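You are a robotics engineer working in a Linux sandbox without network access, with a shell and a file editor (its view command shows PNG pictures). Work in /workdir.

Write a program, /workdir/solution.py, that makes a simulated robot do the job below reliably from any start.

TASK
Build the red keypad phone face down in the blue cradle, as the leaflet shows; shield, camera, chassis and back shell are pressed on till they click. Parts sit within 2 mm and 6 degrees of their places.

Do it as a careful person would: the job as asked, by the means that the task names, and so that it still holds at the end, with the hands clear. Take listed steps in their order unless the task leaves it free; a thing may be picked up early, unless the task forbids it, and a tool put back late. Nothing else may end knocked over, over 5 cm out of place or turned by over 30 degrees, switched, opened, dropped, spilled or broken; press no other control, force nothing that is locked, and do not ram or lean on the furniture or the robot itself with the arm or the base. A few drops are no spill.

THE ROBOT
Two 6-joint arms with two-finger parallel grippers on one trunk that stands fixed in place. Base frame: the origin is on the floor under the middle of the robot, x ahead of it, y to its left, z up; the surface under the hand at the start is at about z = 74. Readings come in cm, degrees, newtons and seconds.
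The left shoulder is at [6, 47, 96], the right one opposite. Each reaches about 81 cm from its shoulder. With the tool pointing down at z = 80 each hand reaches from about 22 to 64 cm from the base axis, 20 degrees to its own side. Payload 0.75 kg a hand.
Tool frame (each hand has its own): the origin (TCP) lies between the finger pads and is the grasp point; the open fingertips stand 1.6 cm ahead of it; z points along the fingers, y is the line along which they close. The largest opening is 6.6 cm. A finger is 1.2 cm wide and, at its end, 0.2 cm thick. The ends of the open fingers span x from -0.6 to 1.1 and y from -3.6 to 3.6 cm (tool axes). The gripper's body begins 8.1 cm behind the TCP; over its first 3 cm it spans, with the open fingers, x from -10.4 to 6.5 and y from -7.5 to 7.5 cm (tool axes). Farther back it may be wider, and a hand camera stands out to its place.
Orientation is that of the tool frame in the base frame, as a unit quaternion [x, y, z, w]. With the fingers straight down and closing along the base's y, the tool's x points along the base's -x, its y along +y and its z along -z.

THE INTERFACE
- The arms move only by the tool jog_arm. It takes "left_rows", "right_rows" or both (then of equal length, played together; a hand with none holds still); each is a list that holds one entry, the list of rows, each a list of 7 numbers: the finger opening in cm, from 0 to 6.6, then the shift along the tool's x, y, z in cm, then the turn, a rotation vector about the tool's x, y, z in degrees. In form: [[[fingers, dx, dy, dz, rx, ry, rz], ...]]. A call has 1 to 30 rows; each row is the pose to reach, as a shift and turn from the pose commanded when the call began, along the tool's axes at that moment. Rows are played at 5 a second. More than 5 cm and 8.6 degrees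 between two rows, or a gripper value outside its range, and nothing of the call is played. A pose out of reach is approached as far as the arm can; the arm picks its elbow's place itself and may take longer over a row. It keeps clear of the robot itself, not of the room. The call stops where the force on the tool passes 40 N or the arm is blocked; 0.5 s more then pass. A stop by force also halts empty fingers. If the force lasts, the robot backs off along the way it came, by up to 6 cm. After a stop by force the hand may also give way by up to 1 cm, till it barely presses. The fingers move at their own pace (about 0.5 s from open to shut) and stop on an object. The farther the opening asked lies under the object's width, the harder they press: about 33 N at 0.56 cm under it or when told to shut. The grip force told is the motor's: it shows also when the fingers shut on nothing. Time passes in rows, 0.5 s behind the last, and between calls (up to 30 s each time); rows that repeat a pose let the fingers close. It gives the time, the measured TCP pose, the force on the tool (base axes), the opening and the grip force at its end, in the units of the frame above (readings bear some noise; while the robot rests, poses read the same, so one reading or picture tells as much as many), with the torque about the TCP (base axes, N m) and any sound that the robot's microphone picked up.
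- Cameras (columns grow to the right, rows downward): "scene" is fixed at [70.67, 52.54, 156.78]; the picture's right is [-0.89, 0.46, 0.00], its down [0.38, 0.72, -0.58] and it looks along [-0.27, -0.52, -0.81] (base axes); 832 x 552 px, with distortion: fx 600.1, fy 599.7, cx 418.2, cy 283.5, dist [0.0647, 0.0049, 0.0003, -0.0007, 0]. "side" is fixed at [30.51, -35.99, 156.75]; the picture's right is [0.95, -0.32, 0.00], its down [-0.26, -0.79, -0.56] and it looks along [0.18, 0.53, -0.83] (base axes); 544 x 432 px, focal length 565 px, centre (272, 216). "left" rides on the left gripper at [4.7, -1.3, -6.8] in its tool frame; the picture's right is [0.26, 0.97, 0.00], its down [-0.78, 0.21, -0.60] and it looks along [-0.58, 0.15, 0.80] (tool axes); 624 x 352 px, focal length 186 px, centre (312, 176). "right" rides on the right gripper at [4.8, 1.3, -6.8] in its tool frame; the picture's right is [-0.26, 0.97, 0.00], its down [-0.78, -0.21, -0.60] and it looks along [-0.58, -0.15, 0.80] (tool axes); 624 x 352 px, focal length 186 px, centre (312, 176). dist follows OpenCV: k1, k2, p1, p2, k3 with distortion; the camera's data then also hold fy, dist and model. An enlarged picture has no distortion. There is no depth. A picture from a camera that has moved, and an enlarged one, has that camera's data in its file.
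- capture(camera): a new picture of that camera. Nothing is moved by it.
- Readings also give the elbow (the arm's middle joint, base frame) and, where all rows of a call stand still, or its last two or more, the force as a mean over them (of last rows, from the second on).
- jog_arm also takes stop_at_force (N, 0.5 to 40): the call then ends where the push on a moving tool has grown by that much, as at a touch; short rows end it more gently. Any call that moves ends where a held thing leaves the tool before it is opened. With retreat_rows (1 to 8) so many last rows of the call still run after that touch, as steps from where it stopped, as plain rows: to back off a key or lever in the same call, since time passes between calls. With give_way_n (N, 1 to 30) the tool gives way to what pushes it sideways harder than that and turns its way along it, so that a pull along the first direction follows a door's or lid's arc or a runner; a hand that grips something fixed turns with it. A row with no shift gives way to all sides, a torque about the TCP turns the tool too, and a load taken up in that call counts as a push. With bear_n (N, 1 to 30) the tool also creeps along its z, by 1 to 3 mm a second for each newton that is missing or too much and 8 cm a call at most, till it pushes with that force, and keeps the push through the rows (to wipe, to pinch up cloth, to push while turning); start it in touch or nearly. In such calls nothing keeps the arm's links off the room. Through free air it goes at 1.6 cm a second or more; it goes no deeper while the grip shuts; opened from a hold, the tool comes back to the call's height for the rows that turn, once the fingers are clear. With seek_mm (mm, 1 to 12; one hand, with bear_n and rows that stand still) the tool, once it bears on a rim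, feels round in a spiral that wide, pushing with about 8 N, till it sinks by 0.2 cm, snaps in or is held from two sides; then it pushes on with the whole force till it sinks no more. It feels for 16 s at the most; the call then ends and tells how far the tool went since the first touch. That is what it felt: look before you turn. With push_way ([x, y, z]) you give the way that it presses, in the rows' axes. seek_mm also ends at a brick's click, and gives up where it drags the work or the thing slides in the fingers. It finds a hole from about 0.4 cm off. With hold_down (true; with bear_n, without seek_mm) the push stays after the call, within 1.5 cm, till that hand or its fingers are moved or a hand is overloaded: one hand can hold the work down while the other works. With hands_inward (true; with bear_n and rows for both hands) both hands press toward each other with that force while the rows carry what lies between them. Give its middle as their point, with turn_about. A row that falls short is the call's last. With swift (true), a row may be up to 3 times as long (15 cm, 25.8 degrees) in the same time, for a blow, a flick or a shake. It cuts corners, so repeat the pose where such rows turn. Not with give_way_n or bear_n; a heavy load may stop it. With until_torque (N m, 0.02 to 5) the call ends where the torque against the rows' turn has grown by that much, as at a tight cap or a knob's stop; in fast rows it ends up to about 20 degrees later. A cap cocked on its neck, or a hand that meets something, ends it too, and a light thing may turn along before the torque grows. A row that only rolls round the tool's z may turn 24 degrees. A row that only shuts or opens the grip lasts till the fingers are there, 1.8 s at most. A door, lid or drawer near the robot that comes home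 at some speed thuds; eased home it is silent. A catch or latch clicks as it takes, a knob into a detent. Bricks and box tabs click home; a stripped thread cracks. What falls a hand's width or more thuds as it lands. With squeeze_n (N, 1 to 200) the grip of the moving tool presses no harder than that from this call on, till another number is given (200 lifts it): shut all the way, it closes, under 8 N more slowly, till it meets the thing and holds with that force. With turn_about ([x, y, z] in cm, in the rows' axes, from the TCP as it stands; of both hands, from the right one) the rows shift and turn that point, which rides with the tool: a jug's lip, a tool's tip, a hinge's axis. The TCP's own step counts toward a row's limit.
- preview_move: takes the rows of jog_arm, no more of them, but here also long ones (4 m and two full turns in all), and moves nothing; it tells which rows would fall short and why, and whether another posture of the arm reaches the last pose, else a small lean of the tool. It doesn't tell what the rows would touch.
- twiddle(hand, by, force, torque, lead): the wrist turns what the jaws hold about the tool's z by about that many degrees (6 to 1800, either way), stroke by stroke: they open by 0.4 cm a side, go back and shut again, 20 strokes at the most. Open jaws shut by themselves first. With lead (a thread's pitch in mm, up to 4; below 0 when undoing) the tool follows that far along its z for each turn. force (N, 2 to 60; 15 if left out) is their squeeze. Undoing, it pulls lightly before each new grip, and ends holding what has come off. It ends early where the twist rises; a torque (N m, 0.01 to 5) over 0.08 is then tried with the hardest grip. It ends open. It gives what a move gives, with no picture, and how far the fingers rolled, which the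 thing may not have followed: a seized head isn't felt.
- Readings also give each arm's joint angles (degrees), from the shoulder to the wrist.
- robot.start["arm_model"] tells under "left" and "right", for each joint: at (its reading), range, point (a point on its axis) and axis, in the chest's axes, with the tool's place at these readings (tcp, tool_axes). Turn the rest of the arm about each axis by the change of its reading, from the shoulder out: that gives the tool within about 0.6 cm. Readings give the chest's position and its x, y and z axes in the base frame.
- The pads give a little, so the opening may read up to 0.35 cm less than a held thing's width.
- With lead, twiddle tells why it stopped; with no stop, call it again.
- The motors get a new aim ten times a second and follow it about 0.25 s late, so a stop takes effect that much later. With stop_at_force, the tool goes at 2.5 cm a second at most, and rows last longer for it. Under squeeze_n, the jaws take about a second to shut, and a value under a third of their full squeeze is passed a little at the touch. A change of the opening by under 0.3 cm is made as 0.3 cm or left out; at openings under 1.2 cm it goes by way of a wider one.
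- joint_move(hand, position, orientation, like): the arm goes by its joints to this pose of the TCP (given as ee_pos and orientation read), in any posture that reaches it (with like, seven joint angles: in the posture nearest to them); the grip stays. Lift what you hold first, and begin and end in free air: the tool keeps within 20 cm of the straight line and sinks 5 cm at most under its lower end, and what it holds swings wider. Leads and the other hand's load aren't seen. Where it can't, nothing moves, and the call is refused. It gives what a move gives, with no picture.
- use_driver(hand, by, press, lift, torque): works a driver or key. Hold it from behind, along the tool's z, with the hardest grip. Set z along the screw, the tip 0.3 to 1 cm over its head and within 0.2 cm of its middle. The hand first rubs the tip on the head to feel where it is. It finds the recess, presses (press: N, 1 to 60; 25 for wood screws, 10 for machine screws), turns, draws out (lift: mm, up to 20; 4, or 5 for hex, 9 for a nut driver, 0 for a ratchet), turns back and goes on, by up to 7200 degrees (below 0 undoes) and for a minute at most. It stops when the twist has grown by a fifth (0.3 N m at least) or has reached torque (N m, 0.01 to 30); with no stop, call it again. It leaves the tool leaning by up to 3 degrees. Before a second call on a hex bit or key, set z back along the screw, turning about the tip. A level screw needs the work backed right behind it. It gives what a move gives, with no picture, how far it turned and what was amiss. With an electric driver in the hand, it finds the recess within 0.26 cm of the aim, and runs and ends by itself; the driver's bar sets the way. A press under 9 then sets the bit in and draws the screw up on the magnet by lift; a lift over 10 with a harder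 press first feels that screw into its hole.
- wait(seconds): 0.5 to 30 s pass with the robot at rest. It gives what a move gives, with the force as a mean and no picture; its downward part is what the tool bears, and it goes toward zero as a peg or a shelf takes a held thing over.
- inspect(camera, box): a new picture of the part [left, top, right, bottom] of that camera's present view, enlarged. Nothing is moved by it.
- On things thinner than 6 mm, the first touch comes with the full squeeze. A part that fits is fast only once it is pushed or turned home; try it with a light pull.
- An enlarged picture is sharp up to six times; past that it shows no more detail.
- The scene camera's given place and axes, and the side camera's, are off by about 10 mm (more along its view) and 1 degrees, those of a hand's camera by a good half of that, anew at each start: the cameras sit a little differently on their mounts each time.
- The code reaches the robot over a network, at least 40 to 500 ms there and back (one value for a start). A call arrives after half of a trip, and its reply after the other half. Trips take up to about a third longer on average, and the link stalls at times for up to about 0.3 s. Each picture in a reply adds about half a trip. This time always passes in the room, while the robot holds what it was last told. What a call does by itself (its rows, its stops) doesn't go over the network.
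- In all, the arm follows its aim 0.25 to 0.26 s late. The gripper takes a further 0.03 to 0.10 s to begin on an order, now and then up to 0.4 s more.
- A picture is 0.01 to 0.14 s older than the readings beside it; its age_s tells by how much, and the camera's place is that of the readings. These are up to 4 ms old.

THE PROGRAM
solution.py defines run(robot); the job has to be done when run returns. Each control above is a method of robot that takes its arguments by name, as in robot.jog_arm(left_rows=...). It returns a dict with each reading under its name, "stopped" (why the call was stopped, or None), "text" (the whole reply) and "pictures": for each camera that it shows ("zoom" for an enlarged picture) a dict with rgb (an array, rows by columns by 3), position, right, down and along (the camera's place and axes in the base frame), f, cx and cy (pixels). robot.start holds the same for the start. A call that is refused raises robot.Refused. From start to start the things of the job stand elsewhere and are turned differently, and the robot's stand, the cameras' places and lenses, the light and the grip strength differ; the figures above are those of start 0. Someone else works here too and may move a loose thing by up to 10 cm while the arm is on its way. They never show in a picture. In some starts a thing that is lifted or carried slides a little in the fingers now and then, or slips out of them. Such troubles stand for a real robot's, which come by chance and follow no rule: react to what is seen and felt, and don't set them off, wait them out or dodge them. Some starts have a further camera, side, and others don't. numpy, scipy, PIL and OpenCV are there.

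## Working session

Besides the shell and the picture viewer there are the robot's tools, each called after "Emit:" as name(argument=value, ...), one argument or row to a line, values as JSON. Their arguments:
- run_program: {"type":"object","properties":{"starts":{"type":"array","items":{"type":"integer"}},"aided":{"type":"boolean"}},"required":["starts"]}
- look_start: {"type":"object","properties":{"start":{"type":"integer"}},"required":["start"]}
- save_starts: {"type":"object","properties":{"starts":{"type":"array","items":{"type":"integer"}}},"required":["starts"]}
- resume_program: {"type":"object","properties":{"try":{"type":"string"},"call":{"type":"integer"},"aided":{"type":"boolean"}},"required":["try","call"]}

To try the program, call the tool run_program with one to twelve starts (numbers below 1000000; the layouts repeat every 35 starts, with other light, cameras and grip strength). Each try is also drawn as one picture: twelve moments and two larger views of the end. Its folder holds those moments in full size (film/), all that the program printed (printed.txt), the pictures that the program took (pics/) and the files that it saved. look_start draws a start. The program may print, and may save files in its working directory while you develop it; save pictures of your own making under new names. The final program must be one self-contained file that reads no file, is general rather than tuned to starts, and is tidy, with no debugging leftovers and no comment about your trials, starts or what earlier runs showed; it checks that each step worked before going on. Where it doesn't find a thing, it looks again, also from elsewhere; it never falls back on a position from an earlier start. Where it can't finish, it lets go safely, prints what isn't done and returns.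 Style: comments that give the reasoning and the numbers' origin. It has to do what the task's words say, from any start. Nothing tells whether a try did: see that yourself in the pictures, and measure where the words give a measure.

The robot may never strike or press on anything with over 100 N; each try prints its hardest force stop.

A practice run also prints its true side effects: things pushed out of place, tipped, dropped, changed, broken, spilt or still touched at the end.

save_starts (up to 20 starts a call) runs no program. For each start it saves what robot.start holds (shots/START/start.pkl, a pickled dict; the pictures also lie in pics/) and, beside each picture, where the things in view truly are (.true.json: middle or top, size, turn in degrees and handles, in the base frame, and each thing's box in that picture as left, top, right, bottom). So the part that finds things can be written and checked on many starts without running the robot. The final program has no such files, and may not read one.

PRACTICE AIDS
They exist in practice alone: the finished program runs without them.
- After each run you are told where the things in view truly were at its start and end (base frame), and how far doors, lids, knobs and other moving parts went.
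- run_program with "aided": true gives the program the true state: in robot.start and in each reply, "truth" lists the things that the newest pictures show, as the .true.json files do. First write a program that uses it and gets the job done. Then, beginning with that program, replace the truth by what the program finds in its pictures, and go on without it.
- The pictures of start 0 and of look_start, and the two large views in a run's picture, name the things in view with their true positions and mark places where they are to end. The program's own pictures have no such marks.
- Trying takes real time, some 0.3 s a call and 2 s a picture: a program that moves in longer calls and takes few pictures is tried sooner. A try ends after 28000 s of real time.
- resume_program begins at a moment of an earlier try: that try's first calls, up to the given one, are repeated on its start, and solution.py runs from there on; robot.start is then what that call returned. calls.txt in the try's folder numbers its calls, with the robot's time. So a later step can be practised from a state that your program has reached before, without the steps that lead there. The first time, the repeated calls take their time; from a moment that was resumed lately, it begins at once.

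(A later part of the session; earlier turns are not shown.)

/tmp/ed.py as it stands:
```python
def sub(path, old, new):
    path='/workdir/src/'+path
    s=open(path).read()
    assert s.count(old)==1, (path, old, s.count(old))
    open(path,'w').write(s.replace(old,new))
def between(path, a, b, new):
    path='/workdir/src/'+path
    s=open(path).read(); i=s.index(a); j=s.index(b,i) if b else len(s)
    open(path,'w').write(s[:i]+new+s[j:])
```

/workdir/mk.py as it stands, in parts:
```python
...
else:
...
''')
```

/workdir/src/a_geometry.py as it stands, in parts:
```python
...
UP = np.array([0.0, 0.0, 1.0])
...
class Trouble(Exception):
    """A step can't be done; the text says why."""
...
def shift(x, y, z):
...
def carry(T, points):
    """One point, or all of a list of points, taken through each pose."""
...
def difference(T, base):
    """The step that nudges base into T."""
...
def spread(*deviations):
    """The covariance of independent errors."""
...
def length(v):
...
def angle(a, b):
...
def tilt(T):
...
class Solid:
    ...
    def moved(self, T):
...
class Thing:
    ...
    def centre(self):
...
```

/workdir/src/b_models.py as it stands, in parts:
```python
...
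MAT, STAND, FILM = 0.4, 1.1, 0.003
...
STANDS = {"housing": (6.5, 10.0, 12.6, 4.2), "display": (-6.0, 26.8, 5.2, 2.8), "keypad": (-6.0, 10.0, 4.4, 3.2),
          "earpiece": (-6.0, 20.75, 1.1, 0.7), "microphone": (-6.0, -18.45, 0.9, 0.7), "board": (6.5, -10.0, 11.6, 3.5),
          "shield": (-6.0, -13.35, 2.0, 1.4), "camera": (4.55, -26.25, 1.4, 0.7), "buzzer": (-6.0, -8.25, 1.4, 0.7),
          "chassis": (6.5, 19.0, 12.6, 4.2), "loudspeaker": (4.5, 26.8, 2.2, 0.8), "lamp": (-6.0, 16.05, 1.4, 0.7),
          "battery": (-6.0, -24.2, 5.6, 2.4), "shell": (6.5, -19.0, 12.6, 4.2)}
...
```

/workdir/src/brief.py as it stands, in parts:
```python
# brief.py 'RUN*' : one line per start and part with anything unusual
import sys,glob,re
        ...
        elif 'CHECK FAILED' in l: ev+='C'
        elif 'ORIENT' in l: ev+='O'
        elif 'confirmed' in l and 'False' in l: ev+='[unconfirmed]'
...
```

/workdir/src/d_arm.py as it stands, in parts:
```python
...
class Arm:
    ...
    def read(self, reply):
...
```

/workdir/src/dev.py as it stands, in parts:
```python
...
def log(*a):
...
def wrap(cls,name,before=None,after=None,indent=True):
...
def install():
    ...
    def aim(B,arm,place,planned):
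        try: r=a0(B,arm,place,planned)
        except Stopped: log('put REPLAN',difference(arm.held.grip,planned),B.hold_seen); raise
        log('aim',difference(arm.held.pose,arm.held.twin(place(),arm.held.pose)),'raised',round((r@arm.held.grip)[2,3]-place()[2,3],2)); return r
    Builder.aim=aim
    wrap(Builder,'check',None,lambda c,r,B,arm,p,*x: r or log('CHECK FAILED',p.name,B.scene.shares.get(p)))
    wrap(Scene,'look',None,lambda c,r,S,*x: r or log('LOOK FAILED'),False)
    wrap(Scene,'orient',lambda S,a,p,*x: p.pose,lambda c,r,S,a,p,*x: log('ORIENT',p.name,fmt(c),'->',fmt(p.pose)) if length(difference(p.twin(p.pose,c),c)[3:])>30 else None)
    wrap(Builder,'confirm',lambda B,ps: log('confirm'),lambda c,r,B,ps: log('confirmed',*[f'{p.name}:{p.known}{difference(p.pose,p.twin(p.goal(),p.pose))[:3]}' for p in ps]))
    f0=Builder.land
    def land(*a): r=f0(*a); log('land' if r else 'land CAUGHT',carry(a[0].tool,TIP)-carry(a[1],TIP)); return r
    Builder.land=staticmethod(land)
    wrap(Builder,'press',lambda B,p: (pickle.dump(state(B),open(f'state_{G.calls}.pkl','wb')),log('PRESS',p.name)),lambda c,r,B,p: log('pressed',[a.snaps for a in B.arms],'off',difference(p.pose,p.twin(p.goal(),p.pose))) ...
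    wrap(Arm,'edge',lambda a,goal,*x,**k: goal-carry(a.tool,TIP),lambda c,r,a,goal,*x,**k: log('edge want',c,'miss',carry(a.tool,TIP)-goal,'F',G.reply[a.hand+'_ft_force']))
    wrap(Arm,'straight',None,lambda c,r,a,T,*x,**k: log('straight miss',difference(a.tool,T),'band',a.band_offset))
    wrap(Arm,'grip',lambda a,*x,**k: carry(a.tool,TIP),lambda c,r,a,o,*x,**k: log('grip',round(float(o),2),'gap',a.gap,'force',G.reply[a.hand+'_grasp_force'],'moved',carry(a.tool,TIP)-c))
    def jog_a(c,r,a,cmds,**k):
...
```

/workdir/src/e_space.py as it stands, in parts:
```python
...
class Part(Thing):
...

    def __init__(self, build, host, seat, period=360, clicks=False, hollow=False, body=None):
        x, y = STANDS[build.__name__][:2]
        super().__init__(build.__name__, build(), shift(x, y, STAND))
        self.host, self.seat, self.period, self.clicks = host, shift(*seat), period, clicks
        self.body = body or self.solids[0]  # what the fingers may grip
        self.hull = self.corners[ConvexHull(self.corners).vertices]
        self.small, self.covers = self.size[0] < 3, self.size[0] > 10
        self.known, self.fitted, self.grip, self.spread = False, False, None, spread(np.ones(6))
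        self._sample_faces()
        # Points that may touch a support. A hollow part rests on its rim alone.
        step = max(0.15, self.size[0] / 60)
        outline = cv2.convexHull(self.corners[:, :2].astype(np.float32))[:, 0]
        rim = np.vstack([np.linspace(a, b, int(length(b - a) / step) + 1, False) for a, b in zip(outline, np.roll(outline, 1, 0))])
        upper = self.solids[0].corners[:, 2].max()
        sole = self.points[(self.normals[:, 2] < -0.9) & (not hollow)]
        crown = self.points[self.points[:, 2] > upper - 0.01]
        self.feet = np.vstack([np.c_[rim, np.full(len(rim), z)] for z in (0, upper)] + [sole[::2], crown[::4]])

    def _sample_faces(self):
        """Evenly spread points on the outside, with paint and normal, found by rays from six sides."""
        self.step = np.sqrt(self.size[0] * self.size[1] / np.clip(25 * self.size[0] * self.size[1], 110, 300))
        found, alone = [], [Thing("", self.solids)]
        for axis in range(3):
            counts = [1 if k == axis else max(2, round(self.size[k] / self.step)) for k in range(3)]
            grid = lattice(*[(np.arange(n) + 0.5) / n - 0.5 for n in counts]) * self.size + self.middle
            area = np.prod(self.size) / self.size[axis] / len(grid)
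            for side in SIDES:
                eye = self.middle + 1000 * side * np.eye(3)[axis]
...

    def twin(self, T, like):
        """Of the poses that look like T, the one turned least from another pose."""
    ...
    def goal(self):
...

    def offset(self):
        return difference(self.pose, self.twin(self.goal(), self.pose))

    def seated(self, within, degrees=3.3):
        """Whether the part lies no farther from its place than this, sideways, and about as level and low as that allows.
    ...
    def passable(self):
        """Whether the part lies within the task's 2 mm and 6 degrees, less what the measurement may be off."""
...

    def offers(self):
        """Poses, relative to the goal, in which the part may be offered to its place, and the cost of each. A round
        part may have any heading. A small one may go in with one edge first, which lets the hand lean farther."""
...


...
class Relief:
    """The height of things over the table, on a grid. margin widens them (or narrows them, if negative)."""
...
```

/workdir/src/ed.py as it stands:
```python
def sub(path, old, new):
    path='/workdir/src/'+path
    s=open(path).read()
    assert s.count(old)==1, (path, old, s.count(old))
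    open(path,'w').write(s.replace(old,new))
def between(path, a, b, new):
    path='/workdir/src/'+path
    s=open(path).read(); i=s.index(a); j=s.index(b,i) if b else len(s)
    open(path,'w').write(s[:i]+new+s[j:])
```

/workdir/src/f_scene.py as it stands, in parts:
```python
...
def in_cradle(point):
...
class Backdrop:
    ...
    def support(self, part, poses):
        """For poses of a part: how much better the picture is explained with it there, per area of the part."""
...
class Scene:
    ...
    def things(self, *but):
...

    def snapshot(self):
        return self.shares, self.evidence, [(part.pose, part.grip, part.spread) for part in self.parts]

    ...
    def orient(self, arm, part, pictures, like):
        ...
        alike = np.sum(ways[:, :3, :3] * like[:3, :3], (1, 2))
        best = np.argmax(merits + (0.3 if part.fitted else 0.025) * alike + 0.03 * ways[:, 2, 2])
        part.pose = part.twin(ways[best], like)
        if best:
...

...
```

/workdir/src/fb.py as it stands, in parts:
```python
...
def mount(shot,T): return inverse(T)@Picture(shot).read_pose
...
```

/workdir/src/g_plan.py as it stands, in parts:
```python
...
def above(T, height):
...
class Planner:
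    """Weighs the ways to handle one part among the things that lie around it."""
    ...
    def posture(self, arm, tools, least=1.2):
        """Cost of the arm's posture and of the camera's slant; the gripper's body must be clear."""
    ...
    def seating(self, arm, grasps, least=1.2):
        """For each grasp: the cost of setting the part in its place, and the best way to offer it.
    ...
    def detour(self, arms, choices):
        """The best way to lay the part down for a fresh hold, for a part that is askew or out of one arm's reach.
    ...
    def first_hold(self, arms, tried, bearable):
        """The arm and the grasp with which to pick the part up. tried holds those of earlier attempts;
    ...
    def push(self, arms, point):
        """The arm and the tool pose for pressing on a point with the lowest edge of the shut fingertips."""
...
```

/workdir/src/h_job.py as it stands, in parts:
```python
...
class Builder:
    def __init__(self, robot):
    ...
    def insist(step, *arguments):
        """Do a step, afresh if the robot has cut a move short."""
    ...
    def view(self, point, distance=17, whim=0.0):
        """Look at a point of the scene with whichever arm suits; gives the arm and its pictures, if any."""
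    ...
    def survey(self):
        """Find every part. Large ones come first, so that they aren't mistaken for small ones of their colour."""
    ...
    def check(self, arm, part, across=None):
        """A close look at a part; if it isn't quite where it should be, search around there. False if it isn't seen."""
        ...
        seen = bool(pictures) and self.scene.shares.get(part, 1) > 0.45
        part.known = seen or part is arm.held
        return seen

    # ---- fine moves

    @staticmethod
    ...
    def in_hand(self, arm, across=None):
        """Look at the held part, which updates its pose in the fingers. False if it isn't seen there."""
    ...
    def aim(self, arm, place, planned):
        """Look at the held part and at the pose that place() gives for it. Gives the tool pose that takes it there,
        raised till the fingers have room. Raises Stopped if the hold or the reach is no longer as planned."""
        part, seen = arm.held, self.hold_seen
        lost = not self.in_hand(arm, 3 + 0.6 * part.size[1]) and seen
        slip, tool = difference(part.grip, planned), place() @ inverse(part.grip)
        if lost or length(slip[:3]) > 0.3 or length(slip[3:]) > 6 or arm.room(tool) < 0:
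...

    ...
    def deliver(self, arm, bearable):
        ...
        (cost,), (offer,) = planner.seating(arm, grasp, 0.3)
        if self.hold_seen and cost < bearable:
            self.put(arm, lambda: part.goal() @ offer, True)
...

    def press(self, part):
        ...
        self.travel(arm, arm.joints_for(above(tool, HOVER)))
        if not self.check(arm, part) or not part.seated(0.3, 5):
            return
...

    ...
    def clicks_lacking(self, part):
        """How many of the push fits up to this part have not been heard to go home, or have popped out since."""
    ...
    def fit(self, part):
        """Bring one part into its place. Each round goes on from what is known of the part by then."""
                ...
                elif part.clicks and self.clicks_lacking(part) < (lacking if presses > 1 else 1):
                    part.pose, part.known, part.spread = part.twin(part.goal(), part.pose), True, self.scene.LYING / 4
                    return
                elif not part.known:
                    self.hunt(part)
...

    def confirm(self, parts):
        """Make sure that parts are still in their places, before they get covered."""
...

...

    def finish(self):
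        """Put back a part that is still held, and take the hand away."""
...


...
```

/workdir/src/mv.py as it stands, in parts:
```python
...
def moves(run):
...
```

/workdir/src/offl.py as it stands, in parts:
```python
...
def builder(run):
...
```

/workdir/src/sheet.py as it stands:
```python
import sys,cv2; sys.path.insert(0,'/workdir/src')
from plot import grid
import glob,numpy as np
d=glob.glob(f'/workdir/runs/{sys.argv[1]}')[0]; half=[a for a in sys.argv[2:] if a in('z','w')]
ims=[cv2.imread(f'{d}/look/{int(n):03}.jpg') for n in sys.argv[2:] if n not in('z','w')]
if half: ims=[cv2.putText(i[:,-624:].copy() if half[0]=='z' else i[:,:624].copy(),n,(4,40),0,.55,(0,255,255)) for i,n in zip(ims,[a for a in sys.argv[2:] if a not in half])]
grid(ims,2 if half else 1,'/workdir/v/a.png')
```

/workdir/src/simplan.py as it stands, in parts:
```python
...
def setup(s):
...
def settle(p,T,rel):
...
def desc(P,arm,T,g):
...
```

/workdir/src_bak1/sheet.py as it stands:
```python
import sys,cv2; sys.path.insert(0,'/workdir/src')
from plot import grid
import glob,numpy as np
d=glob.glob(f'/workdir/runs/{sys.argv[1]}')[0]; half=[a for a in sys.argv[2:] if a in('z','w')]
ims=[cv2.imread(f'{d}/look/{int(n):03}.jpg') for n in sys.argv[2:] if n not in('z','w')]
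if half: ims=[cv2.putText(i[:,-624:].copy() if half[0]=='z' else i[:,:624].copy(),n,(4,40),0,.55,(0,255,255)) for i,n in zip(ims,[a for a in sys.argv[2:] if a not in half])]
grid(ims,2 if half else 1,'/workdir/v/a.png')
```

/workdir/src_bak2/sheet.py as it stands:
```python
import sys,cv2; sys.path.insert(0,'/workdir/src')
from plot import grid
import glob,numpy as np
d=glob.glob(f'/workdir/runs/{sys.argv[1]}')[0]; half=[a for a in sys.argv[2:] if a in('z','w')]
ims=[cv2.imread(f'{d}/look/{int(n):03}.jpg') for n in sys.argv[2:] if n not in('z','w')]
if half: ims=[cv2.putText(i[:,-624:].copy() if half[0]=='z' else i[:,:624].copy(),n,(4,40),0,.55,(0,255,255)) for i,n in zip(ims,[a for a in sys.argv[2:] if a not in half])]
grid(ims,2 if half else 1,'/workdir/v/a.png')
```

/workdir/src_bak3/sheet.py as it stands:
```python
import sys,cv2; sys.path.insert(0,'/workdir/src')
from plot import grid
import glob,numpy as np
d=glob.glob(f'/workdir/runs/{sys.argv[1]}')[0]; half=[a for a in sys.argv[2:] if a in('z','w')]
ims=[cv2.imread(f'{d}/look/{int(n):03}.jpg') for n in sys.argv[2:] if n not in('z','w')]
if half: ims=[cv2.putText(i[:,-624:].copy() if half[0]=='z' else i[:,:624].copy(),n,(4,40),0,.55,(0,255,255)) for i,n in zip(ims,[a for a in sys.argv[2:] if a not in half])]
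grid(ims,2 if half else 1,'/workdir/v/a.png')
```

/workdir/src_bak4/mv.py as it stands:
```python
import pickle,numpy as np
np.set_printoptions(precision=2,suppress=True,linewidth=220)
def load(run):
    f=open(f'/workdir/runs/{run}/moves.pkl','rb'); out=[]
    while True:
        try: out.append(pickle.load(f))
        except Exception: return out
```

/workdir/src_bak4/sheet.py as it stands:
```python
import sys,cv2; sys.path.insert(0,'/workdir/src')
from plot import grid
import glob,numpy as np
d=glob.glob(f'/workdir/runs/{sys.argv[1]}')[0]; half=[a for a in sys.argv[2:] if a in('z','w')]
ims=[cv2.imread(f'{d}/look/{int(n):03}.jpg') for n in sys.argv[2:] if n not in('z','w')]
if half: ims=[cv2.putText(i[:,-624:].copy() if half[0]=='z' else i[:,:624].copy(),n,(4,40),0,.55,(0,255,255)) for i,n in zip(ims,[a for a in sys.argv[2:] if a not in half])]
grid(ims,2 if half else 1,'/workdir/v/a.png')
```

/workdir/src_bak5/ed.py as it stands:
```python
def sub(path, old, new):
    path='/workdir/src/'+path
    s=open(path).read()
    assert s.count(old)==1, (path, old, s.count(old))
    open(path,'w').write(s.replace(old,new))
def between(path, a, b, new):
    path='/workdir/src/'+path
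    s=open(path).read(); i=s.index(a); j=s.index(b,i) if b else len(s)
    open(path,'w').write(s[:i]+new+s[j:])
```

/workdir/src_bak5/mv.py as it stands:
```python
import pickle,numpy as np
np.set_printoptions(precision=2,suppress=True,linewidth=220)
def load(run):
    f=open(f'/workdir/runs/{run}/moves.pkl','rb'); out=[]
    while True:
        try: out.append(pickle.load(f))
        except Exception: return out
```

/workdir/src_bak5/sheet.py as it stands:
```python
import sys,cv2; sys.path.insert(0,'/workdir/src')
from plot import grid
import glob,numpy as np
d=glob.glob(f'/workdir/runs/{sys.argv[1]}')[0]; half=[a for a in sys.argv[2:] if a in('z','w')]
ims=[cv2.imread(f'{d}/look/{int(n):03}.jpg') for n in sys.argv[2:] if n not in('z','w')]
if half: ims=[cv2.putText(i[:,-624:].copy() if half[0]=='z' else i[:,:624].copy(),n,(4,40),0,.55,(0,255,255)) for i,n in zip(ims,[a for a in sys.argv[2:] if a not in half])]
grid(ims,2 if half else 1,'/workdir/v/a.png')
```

```bash
cd /workdir; awk '/^\[9(0[89]|1[0-9]|2[0-5]|6[0-9]|7[0-9]|8[0-9]) /' runs/037_start73/log.txt | cut -c1-150 | grep "edge\|land\|straight"; python3 src/sheet.py 037_start73 277 278 280 283
```

```text
[909 1139]   edge want [-0.19 -0.   -0.13] miss [0.13 0.14 0.8 ] F [-6.6, -6.7, 0.9]
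[910 1140]   edge want [-0.13 -0.14 -0.95] miss [-0.08 -0.    0.19] F [1.5, 3.1, 1.4]
[911 1142]   edge want [ 0.08  0.   -0.19] miss [-0.13  0.02 -0.03] F [-5.4, -3.8, 1.0]
[912 1142]   edge want [ 0.13 -0.02  0.03] miss [-0.13  0.05 -0.04] F [-8.2, -7.5, 1.0]
[913 1143]   edge want [ 0.13 -0.05  0.04] miss [-0.12  0.06 -0.04] F [-3.3, -3.3, 1.4]
[914 1144]   edge want [ 0.12 -0.06  0.04] miss [-0.11  0.05 -0.05] F [-5.2, -3.8, 1.3]
[915 1146]   edge want [ 0.11 -0.05  0.05] miss [-0.12  0.07 -0.06] F [-5.1, -4.2, 0.3]
[916 1146]   edge want [ 0.12 -0.07  0.06] miss [-0.12  0.07 -0.04] F [-7.7, -6.6, 0.7]
[917 1148]   edge want [ 0.12 -0.07  0.04] miss [-0.11  0.08 -0.04] F [-8.4, -7.4, 0.8]
[918 1148]   edge want [ 0.11 -0.08  0.04] miss [-0.1   0.07 -0.06] F [-8.9, -7.4, 1.8]
[919 1149]   edge want [ 0.1  -0.07  0.06] miss [-0.07  0.13 -0.17] F [-11.9, -9.2, 2.7]
[920 1150]   edge want [ 0.07 -0.13 -0.03] miss [-0.06  0.14  0.02] F [-7.0, -3.8, 1.8]
[921 1151]   edge want [ 0.06 -0.14 -0.14] miss [-0.06  0.14  0.12] F [-7.1, -4.5, 2.5]
[922 1152]   edge want [ 0.06 -0.14 -0.12] miss [-0.06  0.14  0.12] F [-7.0, -4.1, 2.6]
[923 1153]   edge want [ 0.06 -0.14 -0.14] miss [-0.04  0.15  0.08] F [1.2, 4.7, 6.1]
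[923 1153]   land [-0.04  0.15  0.04]
[924 1155]    edge want [ 0.    0.   -0.04] miss [0.08 0.13 0.07] F [-4.8, -5.0, 1.7]
[960 1201]   edge want [-0.07 -0.02 -0.08] miss [-0.08  0.   -0.09] F [-7.1, -7.4, 1.2]
[961 1202]   edge want [ 0.08 -0.   -0.16] miss [0.13 0.21 0.26] F [-6.6, -7.8, 0.1]
[962 1204]   edge want [-0.13 -0.21 -0.26] miss [0.07 0.12 0.17] F [3.1, 3.8, -0.2]
[963 1205]   edge want [-0.07 -0.12 -0.17] miss [-0.11 -0.13 -0.24] F [4.5, 5.7, -1.5]
[964 1206]   edge want [0.11 0.13 0.24] miss [0.08 0.09 0.22] F [-4.9, -4.9, 1.7]
[967 1209]   edge want [-0.29 -0.09 -0.46] miss [0.15 0.13 0.41] F [2.2, 3.3, 1.5]
[968 1210]   edge want [-0.15 -0.13 -0.56] miss [0.17 0.15 0.43] F [2.4, 2.7, 0.5]
[969 1212]   edge want [-0.17 -0.15 -0.43] miss [0.06 0.02 0.35] F [2.3, 1.9, 0.3]
[970 1213]   edge want [-0.06 -0.02 -0.35] miss [ 0.05  0.09 -0.06] F [-5.3, -5.8, 1.7]
[971 1215]   edge want [-0.05 -0.09  0.06] miss [-0.01 -0.01 -0.06] F [-4.4, -4.5, 0.8]
[972 1216]   edge want [ 0.01  0.01 -0.14] miss [0.04 0.06 0.2 ] F [-1.5, -1.2, 0.2]
[973 1217]   edge want [-0.04 -0.06 -0.32] miss [0.07 0.17 0.16] F [-2.1, -1.6, 2.1]
[974 1219]   edge want [-0.07 -0.17 -0.16] miss [0.04 0.13 0.46] F [-5.8, -4.9, 0.6]
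[975 1220]   edge want [-0.04 -0.13 -0.48] miss [0.09 0.13 0.5 ] F [0.3, -0.1, -0.1]
[975 1220]   land CAUGHT [0.09 0.13 0.46]
[976 1222]   straight miss [ 0.08  0.05  0.18 -0.11 -0.   -0.  ] band [-0.06  0.06  0.04 -0.15 -0.01 -0.06]
[979 1230]   edge want [-0.34 -0.16 -0.71] miss [0.12 0.14 0.47] F [6.8, 7.6, -1.5]
[980 1232]   edge want [-0.12 -0.14 -0.62] miss [ 0.03 -0.02 -0.05] F [7.0, 8.3, -0.8]
[981 1232]   edge want [-0.03  0.02  0.05] miss [ 0.03 -0.02 -0.03] F [4.0, 5.6, -1.2]
[982 1233]   edge want [-0.03  0.02 -0.17] miss [ 0.03 -0.01  0.2 ] F [5.9, 5.9, -1.4]
[983 1234]   edge want [-0.03  0.01 -0.32] miss [0.07 0.02 0.31] F [6.6, 7.1, -0.3]
[984 1235]   edge want [-0.07 -0.02 -0.31] miss [ 0.03 -0.03  0.18] F [7.5, 7.9, 0.0]
[985 1237]   edge want [-0.03  0.03 -0.2 ] miss [ 0.07 -0.03  0.18] F [7.0, 6.7, 0.2]
[985 1237]   land [ 0.07 -0.03  0.14]
[986 1238]    edge want [ 0.    0.   -0.04] miss [-0.09 -0.01  0.03] F [5.9, 7.0, -0.4]
[988 1241]   straight miss [ 0.06  0.11  0.17  0.31 -0.25  0.23] band [-0.06 -0.03  0.31 -0.11 -0.15 -0.03]
[989 1242]    edge want [ 0.    0.   -0.04] miss [ 0.03 -0.01  0.08] F [4.7, 5.9, -1.1]
```

View /workdir/v/a.png

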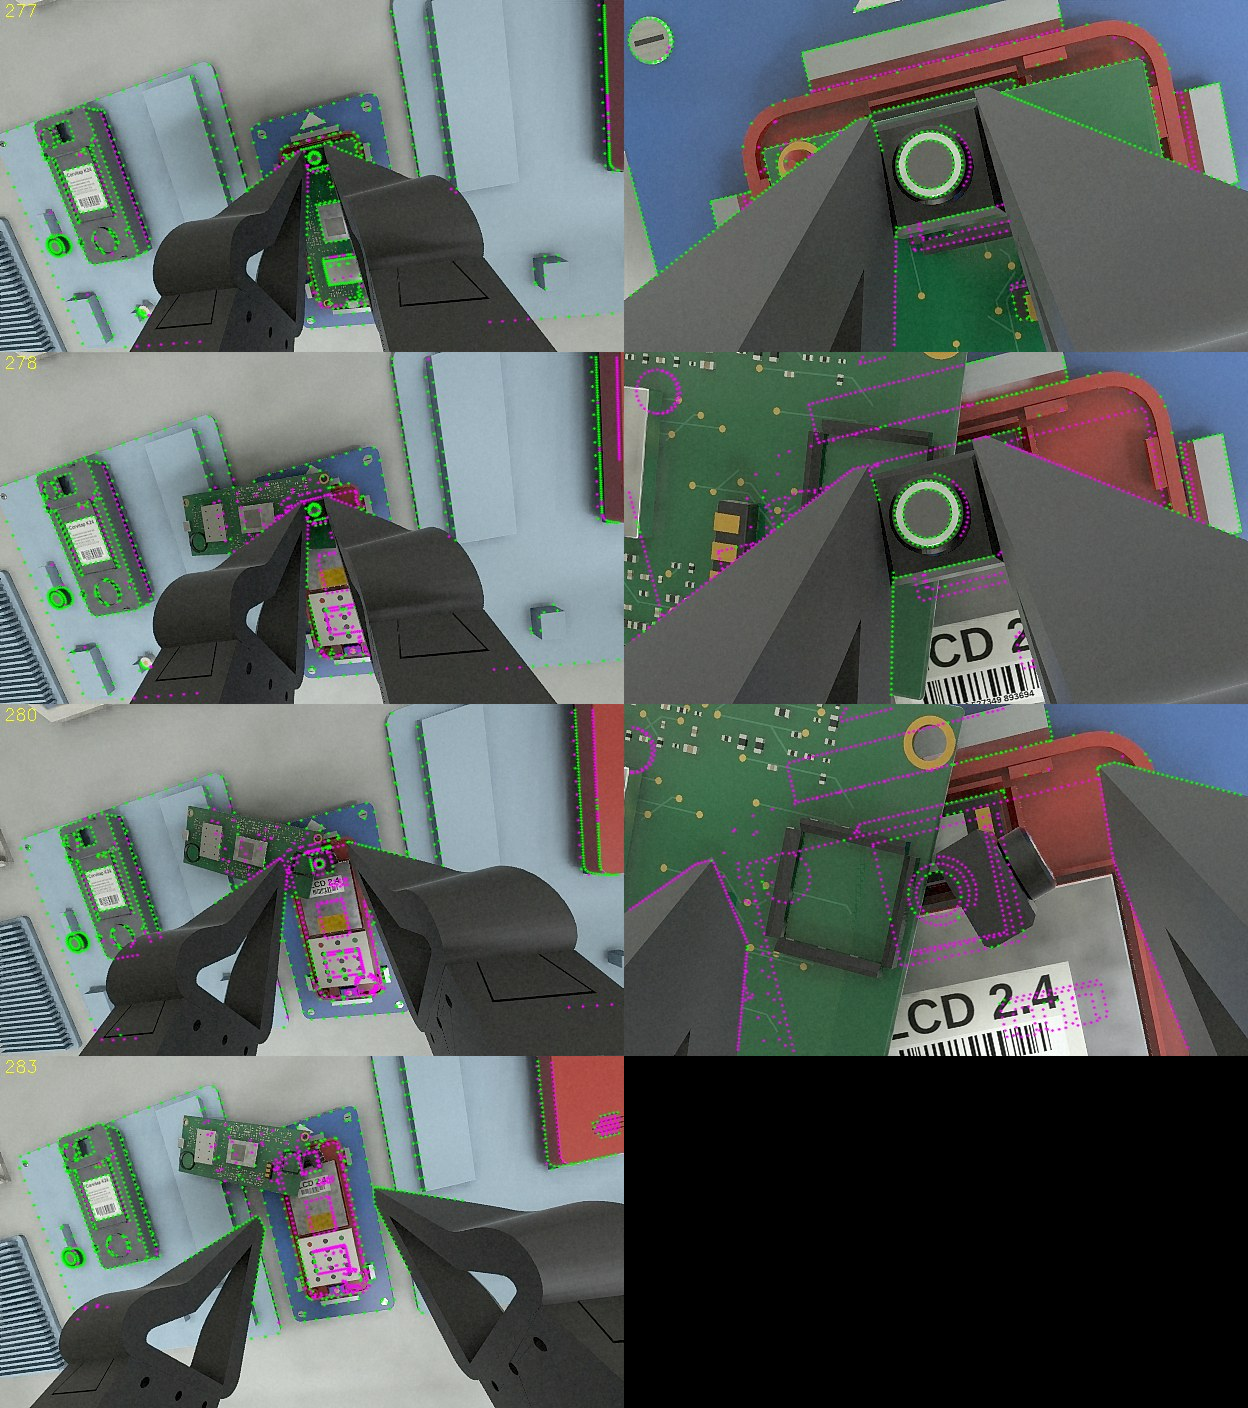

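```bash
cd /workdir; cat > /tmp/nz.py <<'EOF'
import sys; sys.path.insert(0,'/workdir/src')
from offl import *
import re
rows=[]
for d in sorted(glob.glob('/workdir/runs/03[67]*')):
    run=os.path.basename(d); B=builder(run); L={a.hand:a.linkage for a in B.arms}
    mv={}
    with open(d+'/moves.pkl','rb') as f:
        while True:
            try: m=pickle.load(f); mv[m['call']]=m
            except Exception: break
    ls=open(d+'/log.txt',errors='ignore').read().split('\n'); 
    for i,l in enumerate(ls):
        m=re.match(r'\[(\d+) \d+\]   edge want \[(.*?)\] miss \[(.*?)\]',l)
        if m and int(m[1]) in mv:
            M=mv[int(m[1])]; w=np.array(m[2].split(),float); e=np.array(m[3].split(),float); q=M['after']; lk=L[M['hand']]
            rows.append((q[2]-lk.crank,q[1],length(w),*e,int(run.split('start')[1]),q[4]))
R=np.array(rows); print(len(R))
for lo,hi in ((15,22),(22,26),(26,30),(30,35),(35,42),(42,50),(50,60),(60,80),(80,130)):
    s=(R[:,0]>=lo)&(R[:,0]<hi); x=R[s]
    if len(x): print(f'bend {lo}-{hi} n{len(x)} sh{x[:,1].mean():.0f} xy rms {np.sqrt(np.mean(x[:,3]**2+x[:,4]**2)):.3f} med {np.median(np.hypot(x[:,3],x[:,4])):.3f} z mean {x[:,5].mean():.3f} sd {x[:,5].std():.3f} p1 {np.percentile(x[:,5],1):.2f} p5 {np.percentile(x[:,5],5):.2f} p95 {np.percentile(x[:,5],95):.2f}')
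EOF
./py /tmp/nz.py; ./py src/mv.py 037_start73 967 976
```

```text
6103
bend 15-22 n280 sh68 xy rms 0.162 med 0.091 z mean 0.165 sd 0.359 p1 -0.32 p5 -0.19 p95 0.64
bend 22-26 n545 sh66 xy rms 0.097 med 0.073 z mean 0.072 sd 0.169 p1 -0.29 p5 -0.22 p95 0.35
bend 26-30 n797 sh64 xy rms 0.088 med 0.063 z mean 0.082 sd 0.156 p1 -0.31 p5 -0.17 p95 0.30
bend 30-35 n874 sh62 xy rms 0.090 med 0.064 z mean 0.072 sd 0.136 p1 -0.31 p5 -0.15 p95 0.28
bend 35-42 n1019 sh59 xy rms 0.093 med 0.063 z mean 0.054 sd 0.138 p1 -0.34 p5 -0.17 p95 0.26
bend 42-50 n680 sh56 xy rms 0.085 med 0.063 z mean 0.062 sd 0.116 p1 -0.24 p5 -0.13 p95 0.24
bend 50-60 n711 sh53 xy rms 0.087 med 0.058 z mean 0.052 sd 0.115 p1 -0.24 p5 -0.14 p95 0.23
bend 60-80 n622 sh45 xy rms 0.094 med 0.062 z mean 0.052 sd 0.102 p1 -0.21 p5 -0.12 p95 0.20
bend 80-130 n575 sh34 xy rms 0.090 med 0.051 z mean 0.060 sd 0.095 p1 -0.18 p5 -0.10 p95 0.19
967 edge 1 dcmd [ 0.17 -0.3   0.78 -0.17 -0.36  0.4 ] q [  48.    67.5   33.5  -24.7   60.5 -124.5] dq [ 0.09 -0.4   0.9  -0.04 -0.5   0.67] lag [ 0.18 -0.73 -0.16 -0.4  -0.06  0.13]
968 edge 1 dcmd [-0.09 -0.29  0.95 -0.13 -0.64  0.23] q [  48.    67.8   33.2  -24.7   60.5 -124.5] dq [-0.    0.26 -0.27  0.    0.01 -0.01] lag [ 0.1  -1.28  1.06 -0.53 -0.71  0.37]
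969 edge 5 dcmd [ 0.06 -0.63 -0.7   0.3   1.23 -0.58] q [  48.    67.4   34.   -24.9   60.3 -124.4] dq [ 0.01 -0.36  0.82 -0.13 -0.19  0.08] lag [ 0.14 -1.55 -0.46 -0.1   0.71 -0.29]
970 edge 6 dcmd [-0.    1.81 -0.91 -0.21 -0.81  0.43] q [  48.1   67.9   33.7  -24.9   60.1 -124.4] dq [ 0.05  0.55 -0.31 -0.06 -0.22  0.05] lag [ 0.09 -0.29 -1.06 -0.26  0.12  0.09]
971 edge 4 dcmd [-0.15 -1.02  0.31  0.22  0.58 -0.5 ] q [  48.1   67.9   33.7  -24.8   60.4 -124.6] dq [-0.03 -0.04 -0.01  0.14  0.33 -0.28] lag [-0.03 -1.27 -0.74 -0.18  0.37 -0.12]
972 edge 3 dcmd [ 0.06  0.5   0.34 -0.22 -0.73  0.47] q [  48.1   68.    33.4  -24.8   60.5 -124.4] dq [ 0.02  0.14 -0.35 -0.06  0.08  0.22] lag [ 0.01 -0.91 -0.06 -0.34 -0.43  0.12]
973 edge 2 dcmd [ 0.1   0.98 -1.15  0.01  0.19  0.02] q [  48.1   68.5   32.9  -24.9   60.5 -124.2] dq [ 0.06  0.43 -0.52 -0.05 -0.02  0.19] lag [ 0.05 -0.36 -0.69 -0.28 -0.22 -0.05]
974 edge 6 dcmd [-0.2  -1.33  0.1   0.35  1.03 -0.79] q [  48.1   68.4   32.4  -24.6   61.2 -125. ] dq [-0.03 -0.12 -0.42  0.29  0.73 -0.76] lag [-0.12 -1.56 -0.16 -0.22  0.07 -0.08]
975 edge 2 dcmd [-0.05  0.1   0.49 -0.12 -0.56  0.23] q [  48.1   68.2   32.7  -24.7   60.9 -124.9] dq [-0.02 -0.15  0.31 -0.09 -0.33  0.11] lag [-0.14 -1.31  0.02 -0.25 -0.16  0.05]
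976 foll 4 dcmd [ 0.08 -2.23 -0.41  0.35  0.73 -0.46] q [  48.1   68.2   31.6  -24.5   62.  -125.4] dq [-0.01  0.03 -1.18  0.19  1.14 -0.55] lag [-0.06 -3.56  0.79 -0.09 -0.57  0.13]
```

```bash
cd /workdir; grep -h "PUT .* True room" runs/03[67]*/log.txt | sed -E 's/.*PUT ([a-z]+) .*room(.*)/\1 \2/' | awk '{r=$2; if (r<4.5) a[$1]=a[$1]" "r} END{for(k in a) print k,a[k]}'; cat > /tmp/sr.py <<'EOF'
import sys; sys.path.insert(0,'/workdir/src')
from simplan import *
import g_plan
for s in map(int,sys.argv[1].split(',')):
    DICE.bit_generator.state=np.random.default_rng(s).bit_generator.state
    S,arms,o=setup(s); out=[]
    for p in S.parts:
        txt=''
        for n in range(4):
            P=Planner(S,p); arm,g=P.first_hold(arms,[],9+3*n); c,off=P.seating(arm,g[None]); txt+=desc(P,arm,p.pose,g)
            if c[0]<12+3*n: txt+='>'+desc(P,arm,p.goal()@off[0],g)+f'c{c[0]:.0f}'; break
            pl=P.detour(arms,[(arm,g[None],np.zeros(1))])[3]; p.pose=settle(p,pl,Relief(S.things(p))); txt+=','
        p.pose=p.goal(); out.append(p.name[:4]+':'+txt)
    print(s,' '.join(out),flush=True)
EOF
(./py /tmp/sr.py 3,20,30 > /tmp/o1.txt &  ./py /tmp/sr.py 6,33,1 > /tmp/o2.txt; wait); sleep 5; cat /tmp/o1.txt /tmp/o2.txt
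```

```text
battery  1.2 2.8 2.1 4.1 2.9
camera  1.2 1.1 2.5 3.1 2.9 3.5 3.2 4.1 1.3 3.8 3.0
display  2.9 3.7
board  1.5 2.8 3.3 2.8 3.1 2.7 2.0 0.9 3.1
earpiece  4.4 3.2 3.3 4.1 3.5 3.3 0.4 1.3
shield  2.2 2.5 2.1
microphone  3.2 4.2 3.3
shell  2.4 3.3 3.3
lamp  4.0 3.9
chassis  3.9
keypad  4.3 3.4 2.5 4.2
housing  3.1 2.2 2.6 0.7
3 hous:l20/5,r20/5>r20/12c0 disp:l16/14,r32/6>r32/9c2 keyp:r24/4,r8/17>r8/5c1 earp:l4/9,r36/9>r36/4c2 micr:r8/22>r8/10c2 boar:r16/12>r16/4c1 shie:r12/24>r12/8c0 came:r24/21>r24/3c3 buzz:r4/19>r4/9c1 chas:l20/9,r36/7>r36/16c0 loud:l20/17>l20/3c2 lamp:l4/20,r28/7>r28/6c1 batt:r16/9>r16/8c0 shel:r20/23>r20/9c0
20 hous:l32/14>l32/2c2 disp:l44/15>l44/3c2 keyp:l32/23>l32/4c2 earp:l8/18,r36/9>r36/2c3 micr:r8/26>r8/9c2 boar:r16/8>r16/3c2 shie:r16/20>r16/9c0 came:r24/8>r24/1c4 buzz:r4/16>r4/9c1 chas:l40/12>l40/7c1 loud:l20/20>l20/8c1 lamp:l36/14>l36/7c3 batt:r16/11>r16/7c0 shel:r20/23>r20/9c0
30 hous:l32/16>l32/5c1 disp:l16/26,r40/8>r40/16c1 keyp:l28/27>l28/4c2 earp:l0/21,r36/11>r36/7c1 micr:r4/31>r4/7c2 boar:r16/10>r16/4c1 shie:r16/24>r16/11c0 came:r12/13,r32/19>r32/5c3 buzz:r8/22>r8/13c0 chas:l36/15>l36/7c1 loud:l16/25>l16/5c1 lamp:l36/21>l36/9c2 batt:r16/11>r16/8c0 shel:r20/24>r20/9c0
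6 hous:l16/14>l16/7c1 disp:l24/23>l24/5c2 keyp:l12/28>l12/7c1 earp:l12/14,l32/26>l37/4c3 micr:r24/15>r24/7c1 boar:r40/6>r40/8c1 shie:r24/25>r24/6c1 came:r0/5,l40/7>l40/8c2 buzz:r16/16>r16/10c1 chas:l24/17>l24/9c0 loud:l8/12>l8/8c0 lamp:l24/7>l24/7c1 batt:r32/12>r32/5c2 shel:r28/18>r28/9c0
33 hous:l16/13>l16/7c0 disp:l20/9>l20/3c3 keyp:l12/26>l12/6c1 earp:l40/9>l40/1c4 micr:r8/22>r12/4c7 boar:r40/14>r40/4c2 shie:r28/17>r28/3c2 came:r8/11,l44/3>l44/4c2 buzz:r16/17>r16/9c1 chas:l24/24>l24/9c0 loud:l12/16>l12/12c0 lamp:l24/20>l24/7c1 batt:r32/11>r32/3c3 shel:r28/21>r28/7c1
1 hous:l20/17>l20/6c1 disp:l20/16>l20/4c3 keyp:l16/27>l16/6c2 earp:l4/22,r20/10>r20/6c2 micr:r8/31>r8/6c2 boar:r8/12>r8/9c0 shie:r4/31>r4/11c0 came:r16/16>r16/5c1 buzz:r0/26>r0/14c1 chas:l28/14>l28/8c0 loud:l12/17>l12/10c1 lamp:l20/12>l20/4c1 batt:r12/20>r12/13c0 shel:r12/26>r12/11c0
```

```bash
cd /workdir; ./py - <<'EOF'
from ed import *
between('g_plan.py','    def posture(self','        able = np.isfinite(costs)\n        if able.any()','''    def posture(self, arm, tools, least=1.2):
        """Cost of the arm's posture and of the camera's slant; the gripper's body must be clear.
        With the arm nearly straight, fine moves scatter three times as much in height as with a bent one."""
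        room = np.minimum(arm.room(tools), arm.room(above(tools, 3)))
        slant = angle(tools[..., :3, :3] @ (TIP - arm.mount[:3, 3]), -UP)
        costs = (np.maximum(10 - room, 0) / 6) ** 2 + 0.7 * np.maximum(5.5 - room, 0) ** 2
        costs = np.where((room > least) & (tilt(tools) > 126), costs + (slant / 50) ** 2 + ((180 - tilt(tools)) / 60) ** 2, np.inf)
''')
between('g_plan.py','        # For the hardest press the shoulder','        which, best','''        costs = np.array([self.posture(arm, tools) + (pitch / 20) ** 2 + 5 * cramped for arm in arms])
''')
EOF
(./py /tmp/sr.py 3,20,30 > /tmp/o1.txt &  ./py /tmp/sr.py 6,33,1 > /tmp/o2.txt; wait); sleep 5; cat /tmp/o1.txt /tmp/o2.txt; cat > /tmp/pu.py <<'EOF'
import sys; sys.path.insert(0,'/workdir/src')
from simplan import *
for s in (3,20,30,6,1,21):
    S,arms,o=setup(s); out=[]
    for p in S.parts:
        p.pose=p.goal()
        if p.clicks:
            arm,t,e=Planner(S,p).push(arms,carry(p.pose,p.high*UP)); out.append(f'{p.name} {arm.hand[0]}{180-tilt(t):.0f}/{float(arm.room(t)):.1f}')
    print(s,out)
EOF
./py /tmp/pu.py
```

```text
3 hous:l20/5,r24/6>r27/13c1 disp:l16/27,r44/6>r44/13c1 keyp:r28/7,r8/20>r8/5c1 earp:l4/11,r36/4>r36/7c3 micr:r8/22>r8/10c2 boar:r20/14>r20/8c0 shie:r12/24>r12/8c0 came:r12/16,r36/11>r36/5c3 buzz:r4/12>r4/9c1 chas:l20/12,r32/8>r32/16c0 loud:l24/12>l24/6c1 lamp:l8/21,r28/8>r28/7c1 batt:r16/9>r16/8c0 shel:r20/23>r20/9c0
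20 hous:l40/17>l40/6c1 disp:l44/15>l44/3c7 keyp:l36/23>l36/6c1 earp:l8/18,r36/9>r36/5c3 micr:r8/26>r8/9c2 boar:r20/11>r20/6c1 shie:r16/20>r16/9c0 came:r12/12,r32/18>r32/6c5 buzz:r4/16>r4/9c1 chas:l40/12>l40/7c1 loud:l20/22>l20/8c1 lamp:l4/20,r32/8>r32/7c1 batt:r16/11>r16/7c0 shel:r20/23>r20/9c0
30 hous:l36/16>l36/6c1 disp:l16/26,r40/8>r40/16c1 keyp:l32/25>l32/7c2 earp:l4/20,r36/8>r36/7c1 micr:r4/31>r4/7c2 boar:r20/13>r20/7c0 shie:r16/24>r16/11c0 came:r12/13,r32/19>r32/5c3 buzz:r8/22>r8/13c0 chas:l36/15>l36/7c1 loud:l20/13>l20/10c1 lamp:l36/21>l36/9c2 batt:r16/11>r16/8c0 shel:r20/24>r20/9c0
6 hous:l16/14>l16/7c1 disp:l24/23>l24/5c2 keyp:l12/28>l12/7c1 earp:l12/14,l32/9>l37/5c4 micr:r24/15>r24/7c1 boar:r40/6>r40/8c1 shie:r24/25>r24/6c1 came:r0/5,l40/7>l40/8c2 buzz:r16/16>r16/10c1 chas:l24/17>l24/9c0 loud:l8/12>l8/8c0 lamp:l24/7>l24/7c1 batt:r32/12>r32/5c2 shel:r28/18>r28/9c0
33 hous:l16/13>l16/7c0 disp:l24/6>l24/6c2 keyp:l12/26>l12/6c1 earp:l40/9>l40/4c5 micr:r12/24>r15/7c8 boar:r40/14>r40/4c3 shie:r32/15>r32/5c1 came:r8/11,l32/10>l33/5c7 buzz:r16/17>r16/9c1 chas:l24/24>l24/9c0 loud:l12/26>l12/12c1 lamp:l28/19>l28/10c0 batt:r36/13>r36/5c2 shel:r28/21>r28/7c1
1 hous:l20/17>l20/6c1 disp:l24/16>l24/7c2 keyp:l16/27>l16/6c2 earp:l4/25,r20/10>r20/6c2 micr:r8/31>r8/6c2 boar:r8/12>r8/9c0 shie:r4/31>r4/11c0 came:r20/11>r20/8c0 buzz:r0/26>r0/14c1 chas:l28/14>l28/8c0 loud:l12/17>l12/10c1 lamp:l24/25>l24/9c0 batt:r12/20>r12/13c0 shel:r12/26>r12/11c0
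3 ['shield r12/10.3', 'camera r24/6.6', 'chassis r16/8.6', 'shell r16/8.5']
20 ['shield r12/10.3', 'camera r24/6.6', 'chassis r16/8.6', 'shell r16/8.5']
30 ['shield r12/10.3', 'camera r24/6.5', 'chassis r16/8.6', 'shell r16/8.5']
6 ['shield l16/11.1', 'camera l28/7.7', 'chassis l20/9.4', 'shell l20/9.4']
1 ['shield r4/10.8', 'camera r16/8.4', 'chassis r8/9.7', 'shell r8/9.6']
21 ['shield l4/10.7', 'camera l12/7.7', 'chassis l4/10.8', 'shell l4/10.7']
```

```bash
cd /workdir; ./py - <<'EOF'
from ed import *
between('e_space.py','    def __init__(self, build, host','    def _sample_faces(self):','''    def __init__(self, build, host, seat, period=360, clicks=False, hollow=False, body=None):
        x, y = STANDS[build.__name__][:2]
        self.name, self.pose, self.own_solids = build.__name__, shift(x, y, STAND), build()
        self.host, self.seat, self.period, self.clicks, self.hollow = host, shift(*seat), period, clicks, hollow
        self.body = body or self.own_solids[0]  # what the fingers may grip
        self.known, self.fitted, self.grip, self.spread = False, False, None, spread(np.ones(6))
        self.load([])
        self.small, self.covers = self.size[0] < 3, self.size[0] > 10

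    def load(self, riders):
        """Set up the part's shape, alone or together with other parts that sit in it."""
        solids = [solid.moved(rider.seats()[self]) for rider in riders for solid in rider.solids]
        super().__init__(self.name, self.own_solids + solids, self.pose)
        self.hull = self.corners[ConvexHull(self.corners).vertices]
        self._sample_faces()
        # Points that may touch a support. A hollow part rests on its rim alone.
        step = max(0.15, self.size[0] / 60)
        outline = cv2.convexHull(self.corners[:, :2].astype(np.float32))[:, 0]
        rim = np.vstack([np.linspace(a, b, int(length(b - a) / step) + 1, False) for a, b in zip(outline, np.roll(outline, 1, 0))])
        upper = self.solids[0].corners[:, 2].max()
        sole = self.points[(self.normals[:, 2] < -0.9) & (not self.hollow)]
        crown = self.points[self.points[:, 2] > upper - 0.01]
        self.feet = np.vstack([np.c_[rim, np.full(len(rim), z)] for z in (0, upper)] + [sole[::2], crown[::4]])

''')
sub('e_space.py','''    def offset(self):
''','''    def seats(self):
        """The part's place in the frame of its host, of that one's host, and so on."""
        outer = self.host.seats() if isinstance(self.host, Part) else {}
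        return {self.host: self.seat} | {host: seat @ self.seat for host, seat in outer.items()}

    def offset(self):
''')
sub('e_space.py','''    def offers(self):
''','''    def welcome(self):
        """Whether the part's host lies in its own place, as far as is known."""
        return not isinstance(self.host, Part) or (self.host.known and self.host.seated(0.3, 5))

    def offers(self):
''')
sub('f_scene.py','''    def snapshot(self):
''','''    def assume_seated(self, part):
        part.pose, part.known, part.spread = part.twin(part.goal(), part.pose), True, self.LYING / 4

    def snapshot(self):
''')
sub('h_job.py','''        part.known = seen or part is arm.held
''','''        part.known = seen or part is arm.held
        # The light parts that take others can be knocked out of their places. A cover hides too much of its host to tell.
        if pictures and not part.covers and in_cradle(part.centre()) and self.scene.shares.get(part.host, 1) < 0.3:
            part.host.known = False
''')
sub('h_job.py','''        raised till the fingers have room. Raises Stopped if the hold or the reach is no longer as planned."""
        part, seen = arm.held, self.hold_seen
        lost = not self.in_hand(arm, 3 + 0.6 * part.size[1]) and seen
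''','''        raised till the fingers have room. Raises Stopped if the hold, the place or the reach is no longer as planned."""
        part, seen, welcome = arm.held, self.hold_seen, arm.held.welcome()
        lost = self.in_hand(arm, 3 + 0.6 * part.size[1]) < seen or part.welcome() < welcome
''')
sub('h_job.py','''        if self.hold_seen and cost < bearable:''','''        if self.hold_seen and part.welcome() and cost < bearable:''')
sub('h_job.py','''        if not self.check(arm, part) or not part.seated(0.3, 5):''','''        if not (self.check(arm, part) and part.welcome() and part.seated(0.3, 5)):''')
sub('h_job.py','''                    part.pose, part.known, part.spread = part.twin(part.goal(), part.pose), True, self.scene.LYING / 4
                    return
''','''                    return self.scene.assume_seated(part)
                elif not part.welcome():
                    self.refit(part.host)
                    part.known &= not in_cradle(part.centre())
''')
between('h_job.py','    def confirm(self, parts):','    def finish(self):','''    def refit(self, part):
        """Seek a part that seems to have left its place and bring it back, together with all that sits in it.
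        A part that has clicked home moves only with its host."""
        part = part.host if part.clicks else part
        riders = [each for each in self.scene.parts if each.fitted and part in each.seats()]
        for each in (part, *riders):
            each.known = False
        part.load(riders)
        self.fit(part)
        part.load([])
        for rider in riders:
            self.scene.assume_seated(rider)

    def confirm(self, parts):
        """Look whether parts are still in their places. Gives the first one that isn't, if any."""
        arm = self.view(2 * UP, 15)[0]
        return next((part for part in parts if not (self.check(arm, part) and part.passable())), None)

    def secure(self, parts):
        """Before parts get covered, see to it that all of them are in place and that none has popped out."""
        loose = [part for part in parts if not (part.clicks and part.small)]
        while loose and (stray := self.insist(self.confirm, loose)):
            self.refit(stray)
            loose = loose[loose.index(stray) + 1:]
        for part in parts:
            if part.clicks and part.small and self.clicks_lacking(parts[-1]) > 0:
                self.insist(self.press, part)

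    def build(self):
        self.survey()
        bare = []
        for part in self.scene.parts:
            if part.covers:
                self.secure(bare)
                bare = []
            self.fit(part)
            part.fitted = True
            bare.append(part)
        self.secure(bare)
        if self.clicks_lacking(bare[-1]) > 0:
            raise Trouble("one of the push fits has come loose again")

''')
sub('dev.py','''    wrap(Builder,'confirm',lambda B,ps: log('confirm'),lambda c,r,B,ps: log('confirmed',*[f'{p.name}:{p.known}{difference(p.pose,p.twin(p.goal(),p.pose))[:3]}' for p in ps]))
''','''    wrap(Builder,'confirm',lambda B,ps: log('confirm'),lambda c,r,B,ps: log('confirmed',r is None,r and r.name,*[f'{p.name}:{B.scene.shares.get(p,0):.2f}{p.offset()[:3]}' for p in ps]))
    wrap(Builder,'refit',lambda B,p: log('REFIT',p.name,p.known,p.offset()),lambda c,r,B,p: log('refitted',p.name,p.offset()))
''')
sub('brief.py','''        elif 'ORIENT' in l''','''        elif 'REFIT' in l: ev+='[REFIT]'
        elif 'ORIENT' in l''')
EOF
sed -n '/def fit(self, part)/,/def refit/p' src/h_job.py
```

```text
    def fit(self, part):
        """Bring one part into its place. Each round goes on from what is known of the part by then."""
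        tried, puts, presses, lacking = [], 0, 0, 1
        for _ in range(70):
            # The more holds have failed, the more awkward a direct way to the place may be.
            bearable = 9 + 3 * len(tried)
            with suppress(Stopped):
                if self.active and self.active.held:
                    puts += self.deliver(self.active, bearable)
                elif part.clicks and self.clicks_lacking(part) < (lacking if presses > 1 else 1):
                    return self.scene.assume_seated(part)
                elif not part.welcome():
                    self.refit(part.host)
                    part.known &= not in_cradle(part.centre())
                elif not part.known:
                    self.hunt(part)
                elif not part.clicks and (part.passable() if part.fitted or puts > 2 else part.seated(0.11)):
                    return
                elif part.clicks and part.seated(0.3, 3.3 if puts < 4 else 5) and presses < 2:
                    presses, lacking = presses + 1, lacking if presses else self.clicks_lacking(part)
                    self.press(part)
                else:
                    tried, presses = tried + [Planner(self.scene, part).first_hold(self.arms, tried, bearable)], 0
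                    self.pick(tried[-1][0], part, tried[-1][1])
        raise Trouble(f"the {part.name} does not go into its place")

    def refit(self, part):
```

```bash
cd /workdir; ./py - <<'EOF'
from ed import *
sub('h_job.py','''        part = part.host if part.clicks else part
''','''        while part.clicks:
            part = part.host
''')
sub('f_scene.py','''        best = np.argmax(merits + (0.3 if part.fitted else 0.025) * alike + 0.03 * ways[:, 2, 2])
''','''        best = np.argmax(merits + 0.025 * alike + part.fitted * (alike > 2.9) + 0.03 * ways[:, 2, 2])
''')
import pickle
d=pickle.load(open('/workdir/runs/037_start73/look/278.pkl','rb')); pickle.dump(d['state'],open('/workdir/runs/037_start73/state_978.pkl','wb'))
EOF
sed -n 975,980p runs/037_start73/calls.txt | cut -c1-120; python3 mk.py camera,buzzer runs/037_start73/state_978.pkl
```

```text
975 1220.5 s jog_arm
976 1222.0 s jog_arm
977 1222.2 s capture
978 1222.4 s inspect
979 1230.4 s jog_arm
980 1231.5 s jog_arm
```

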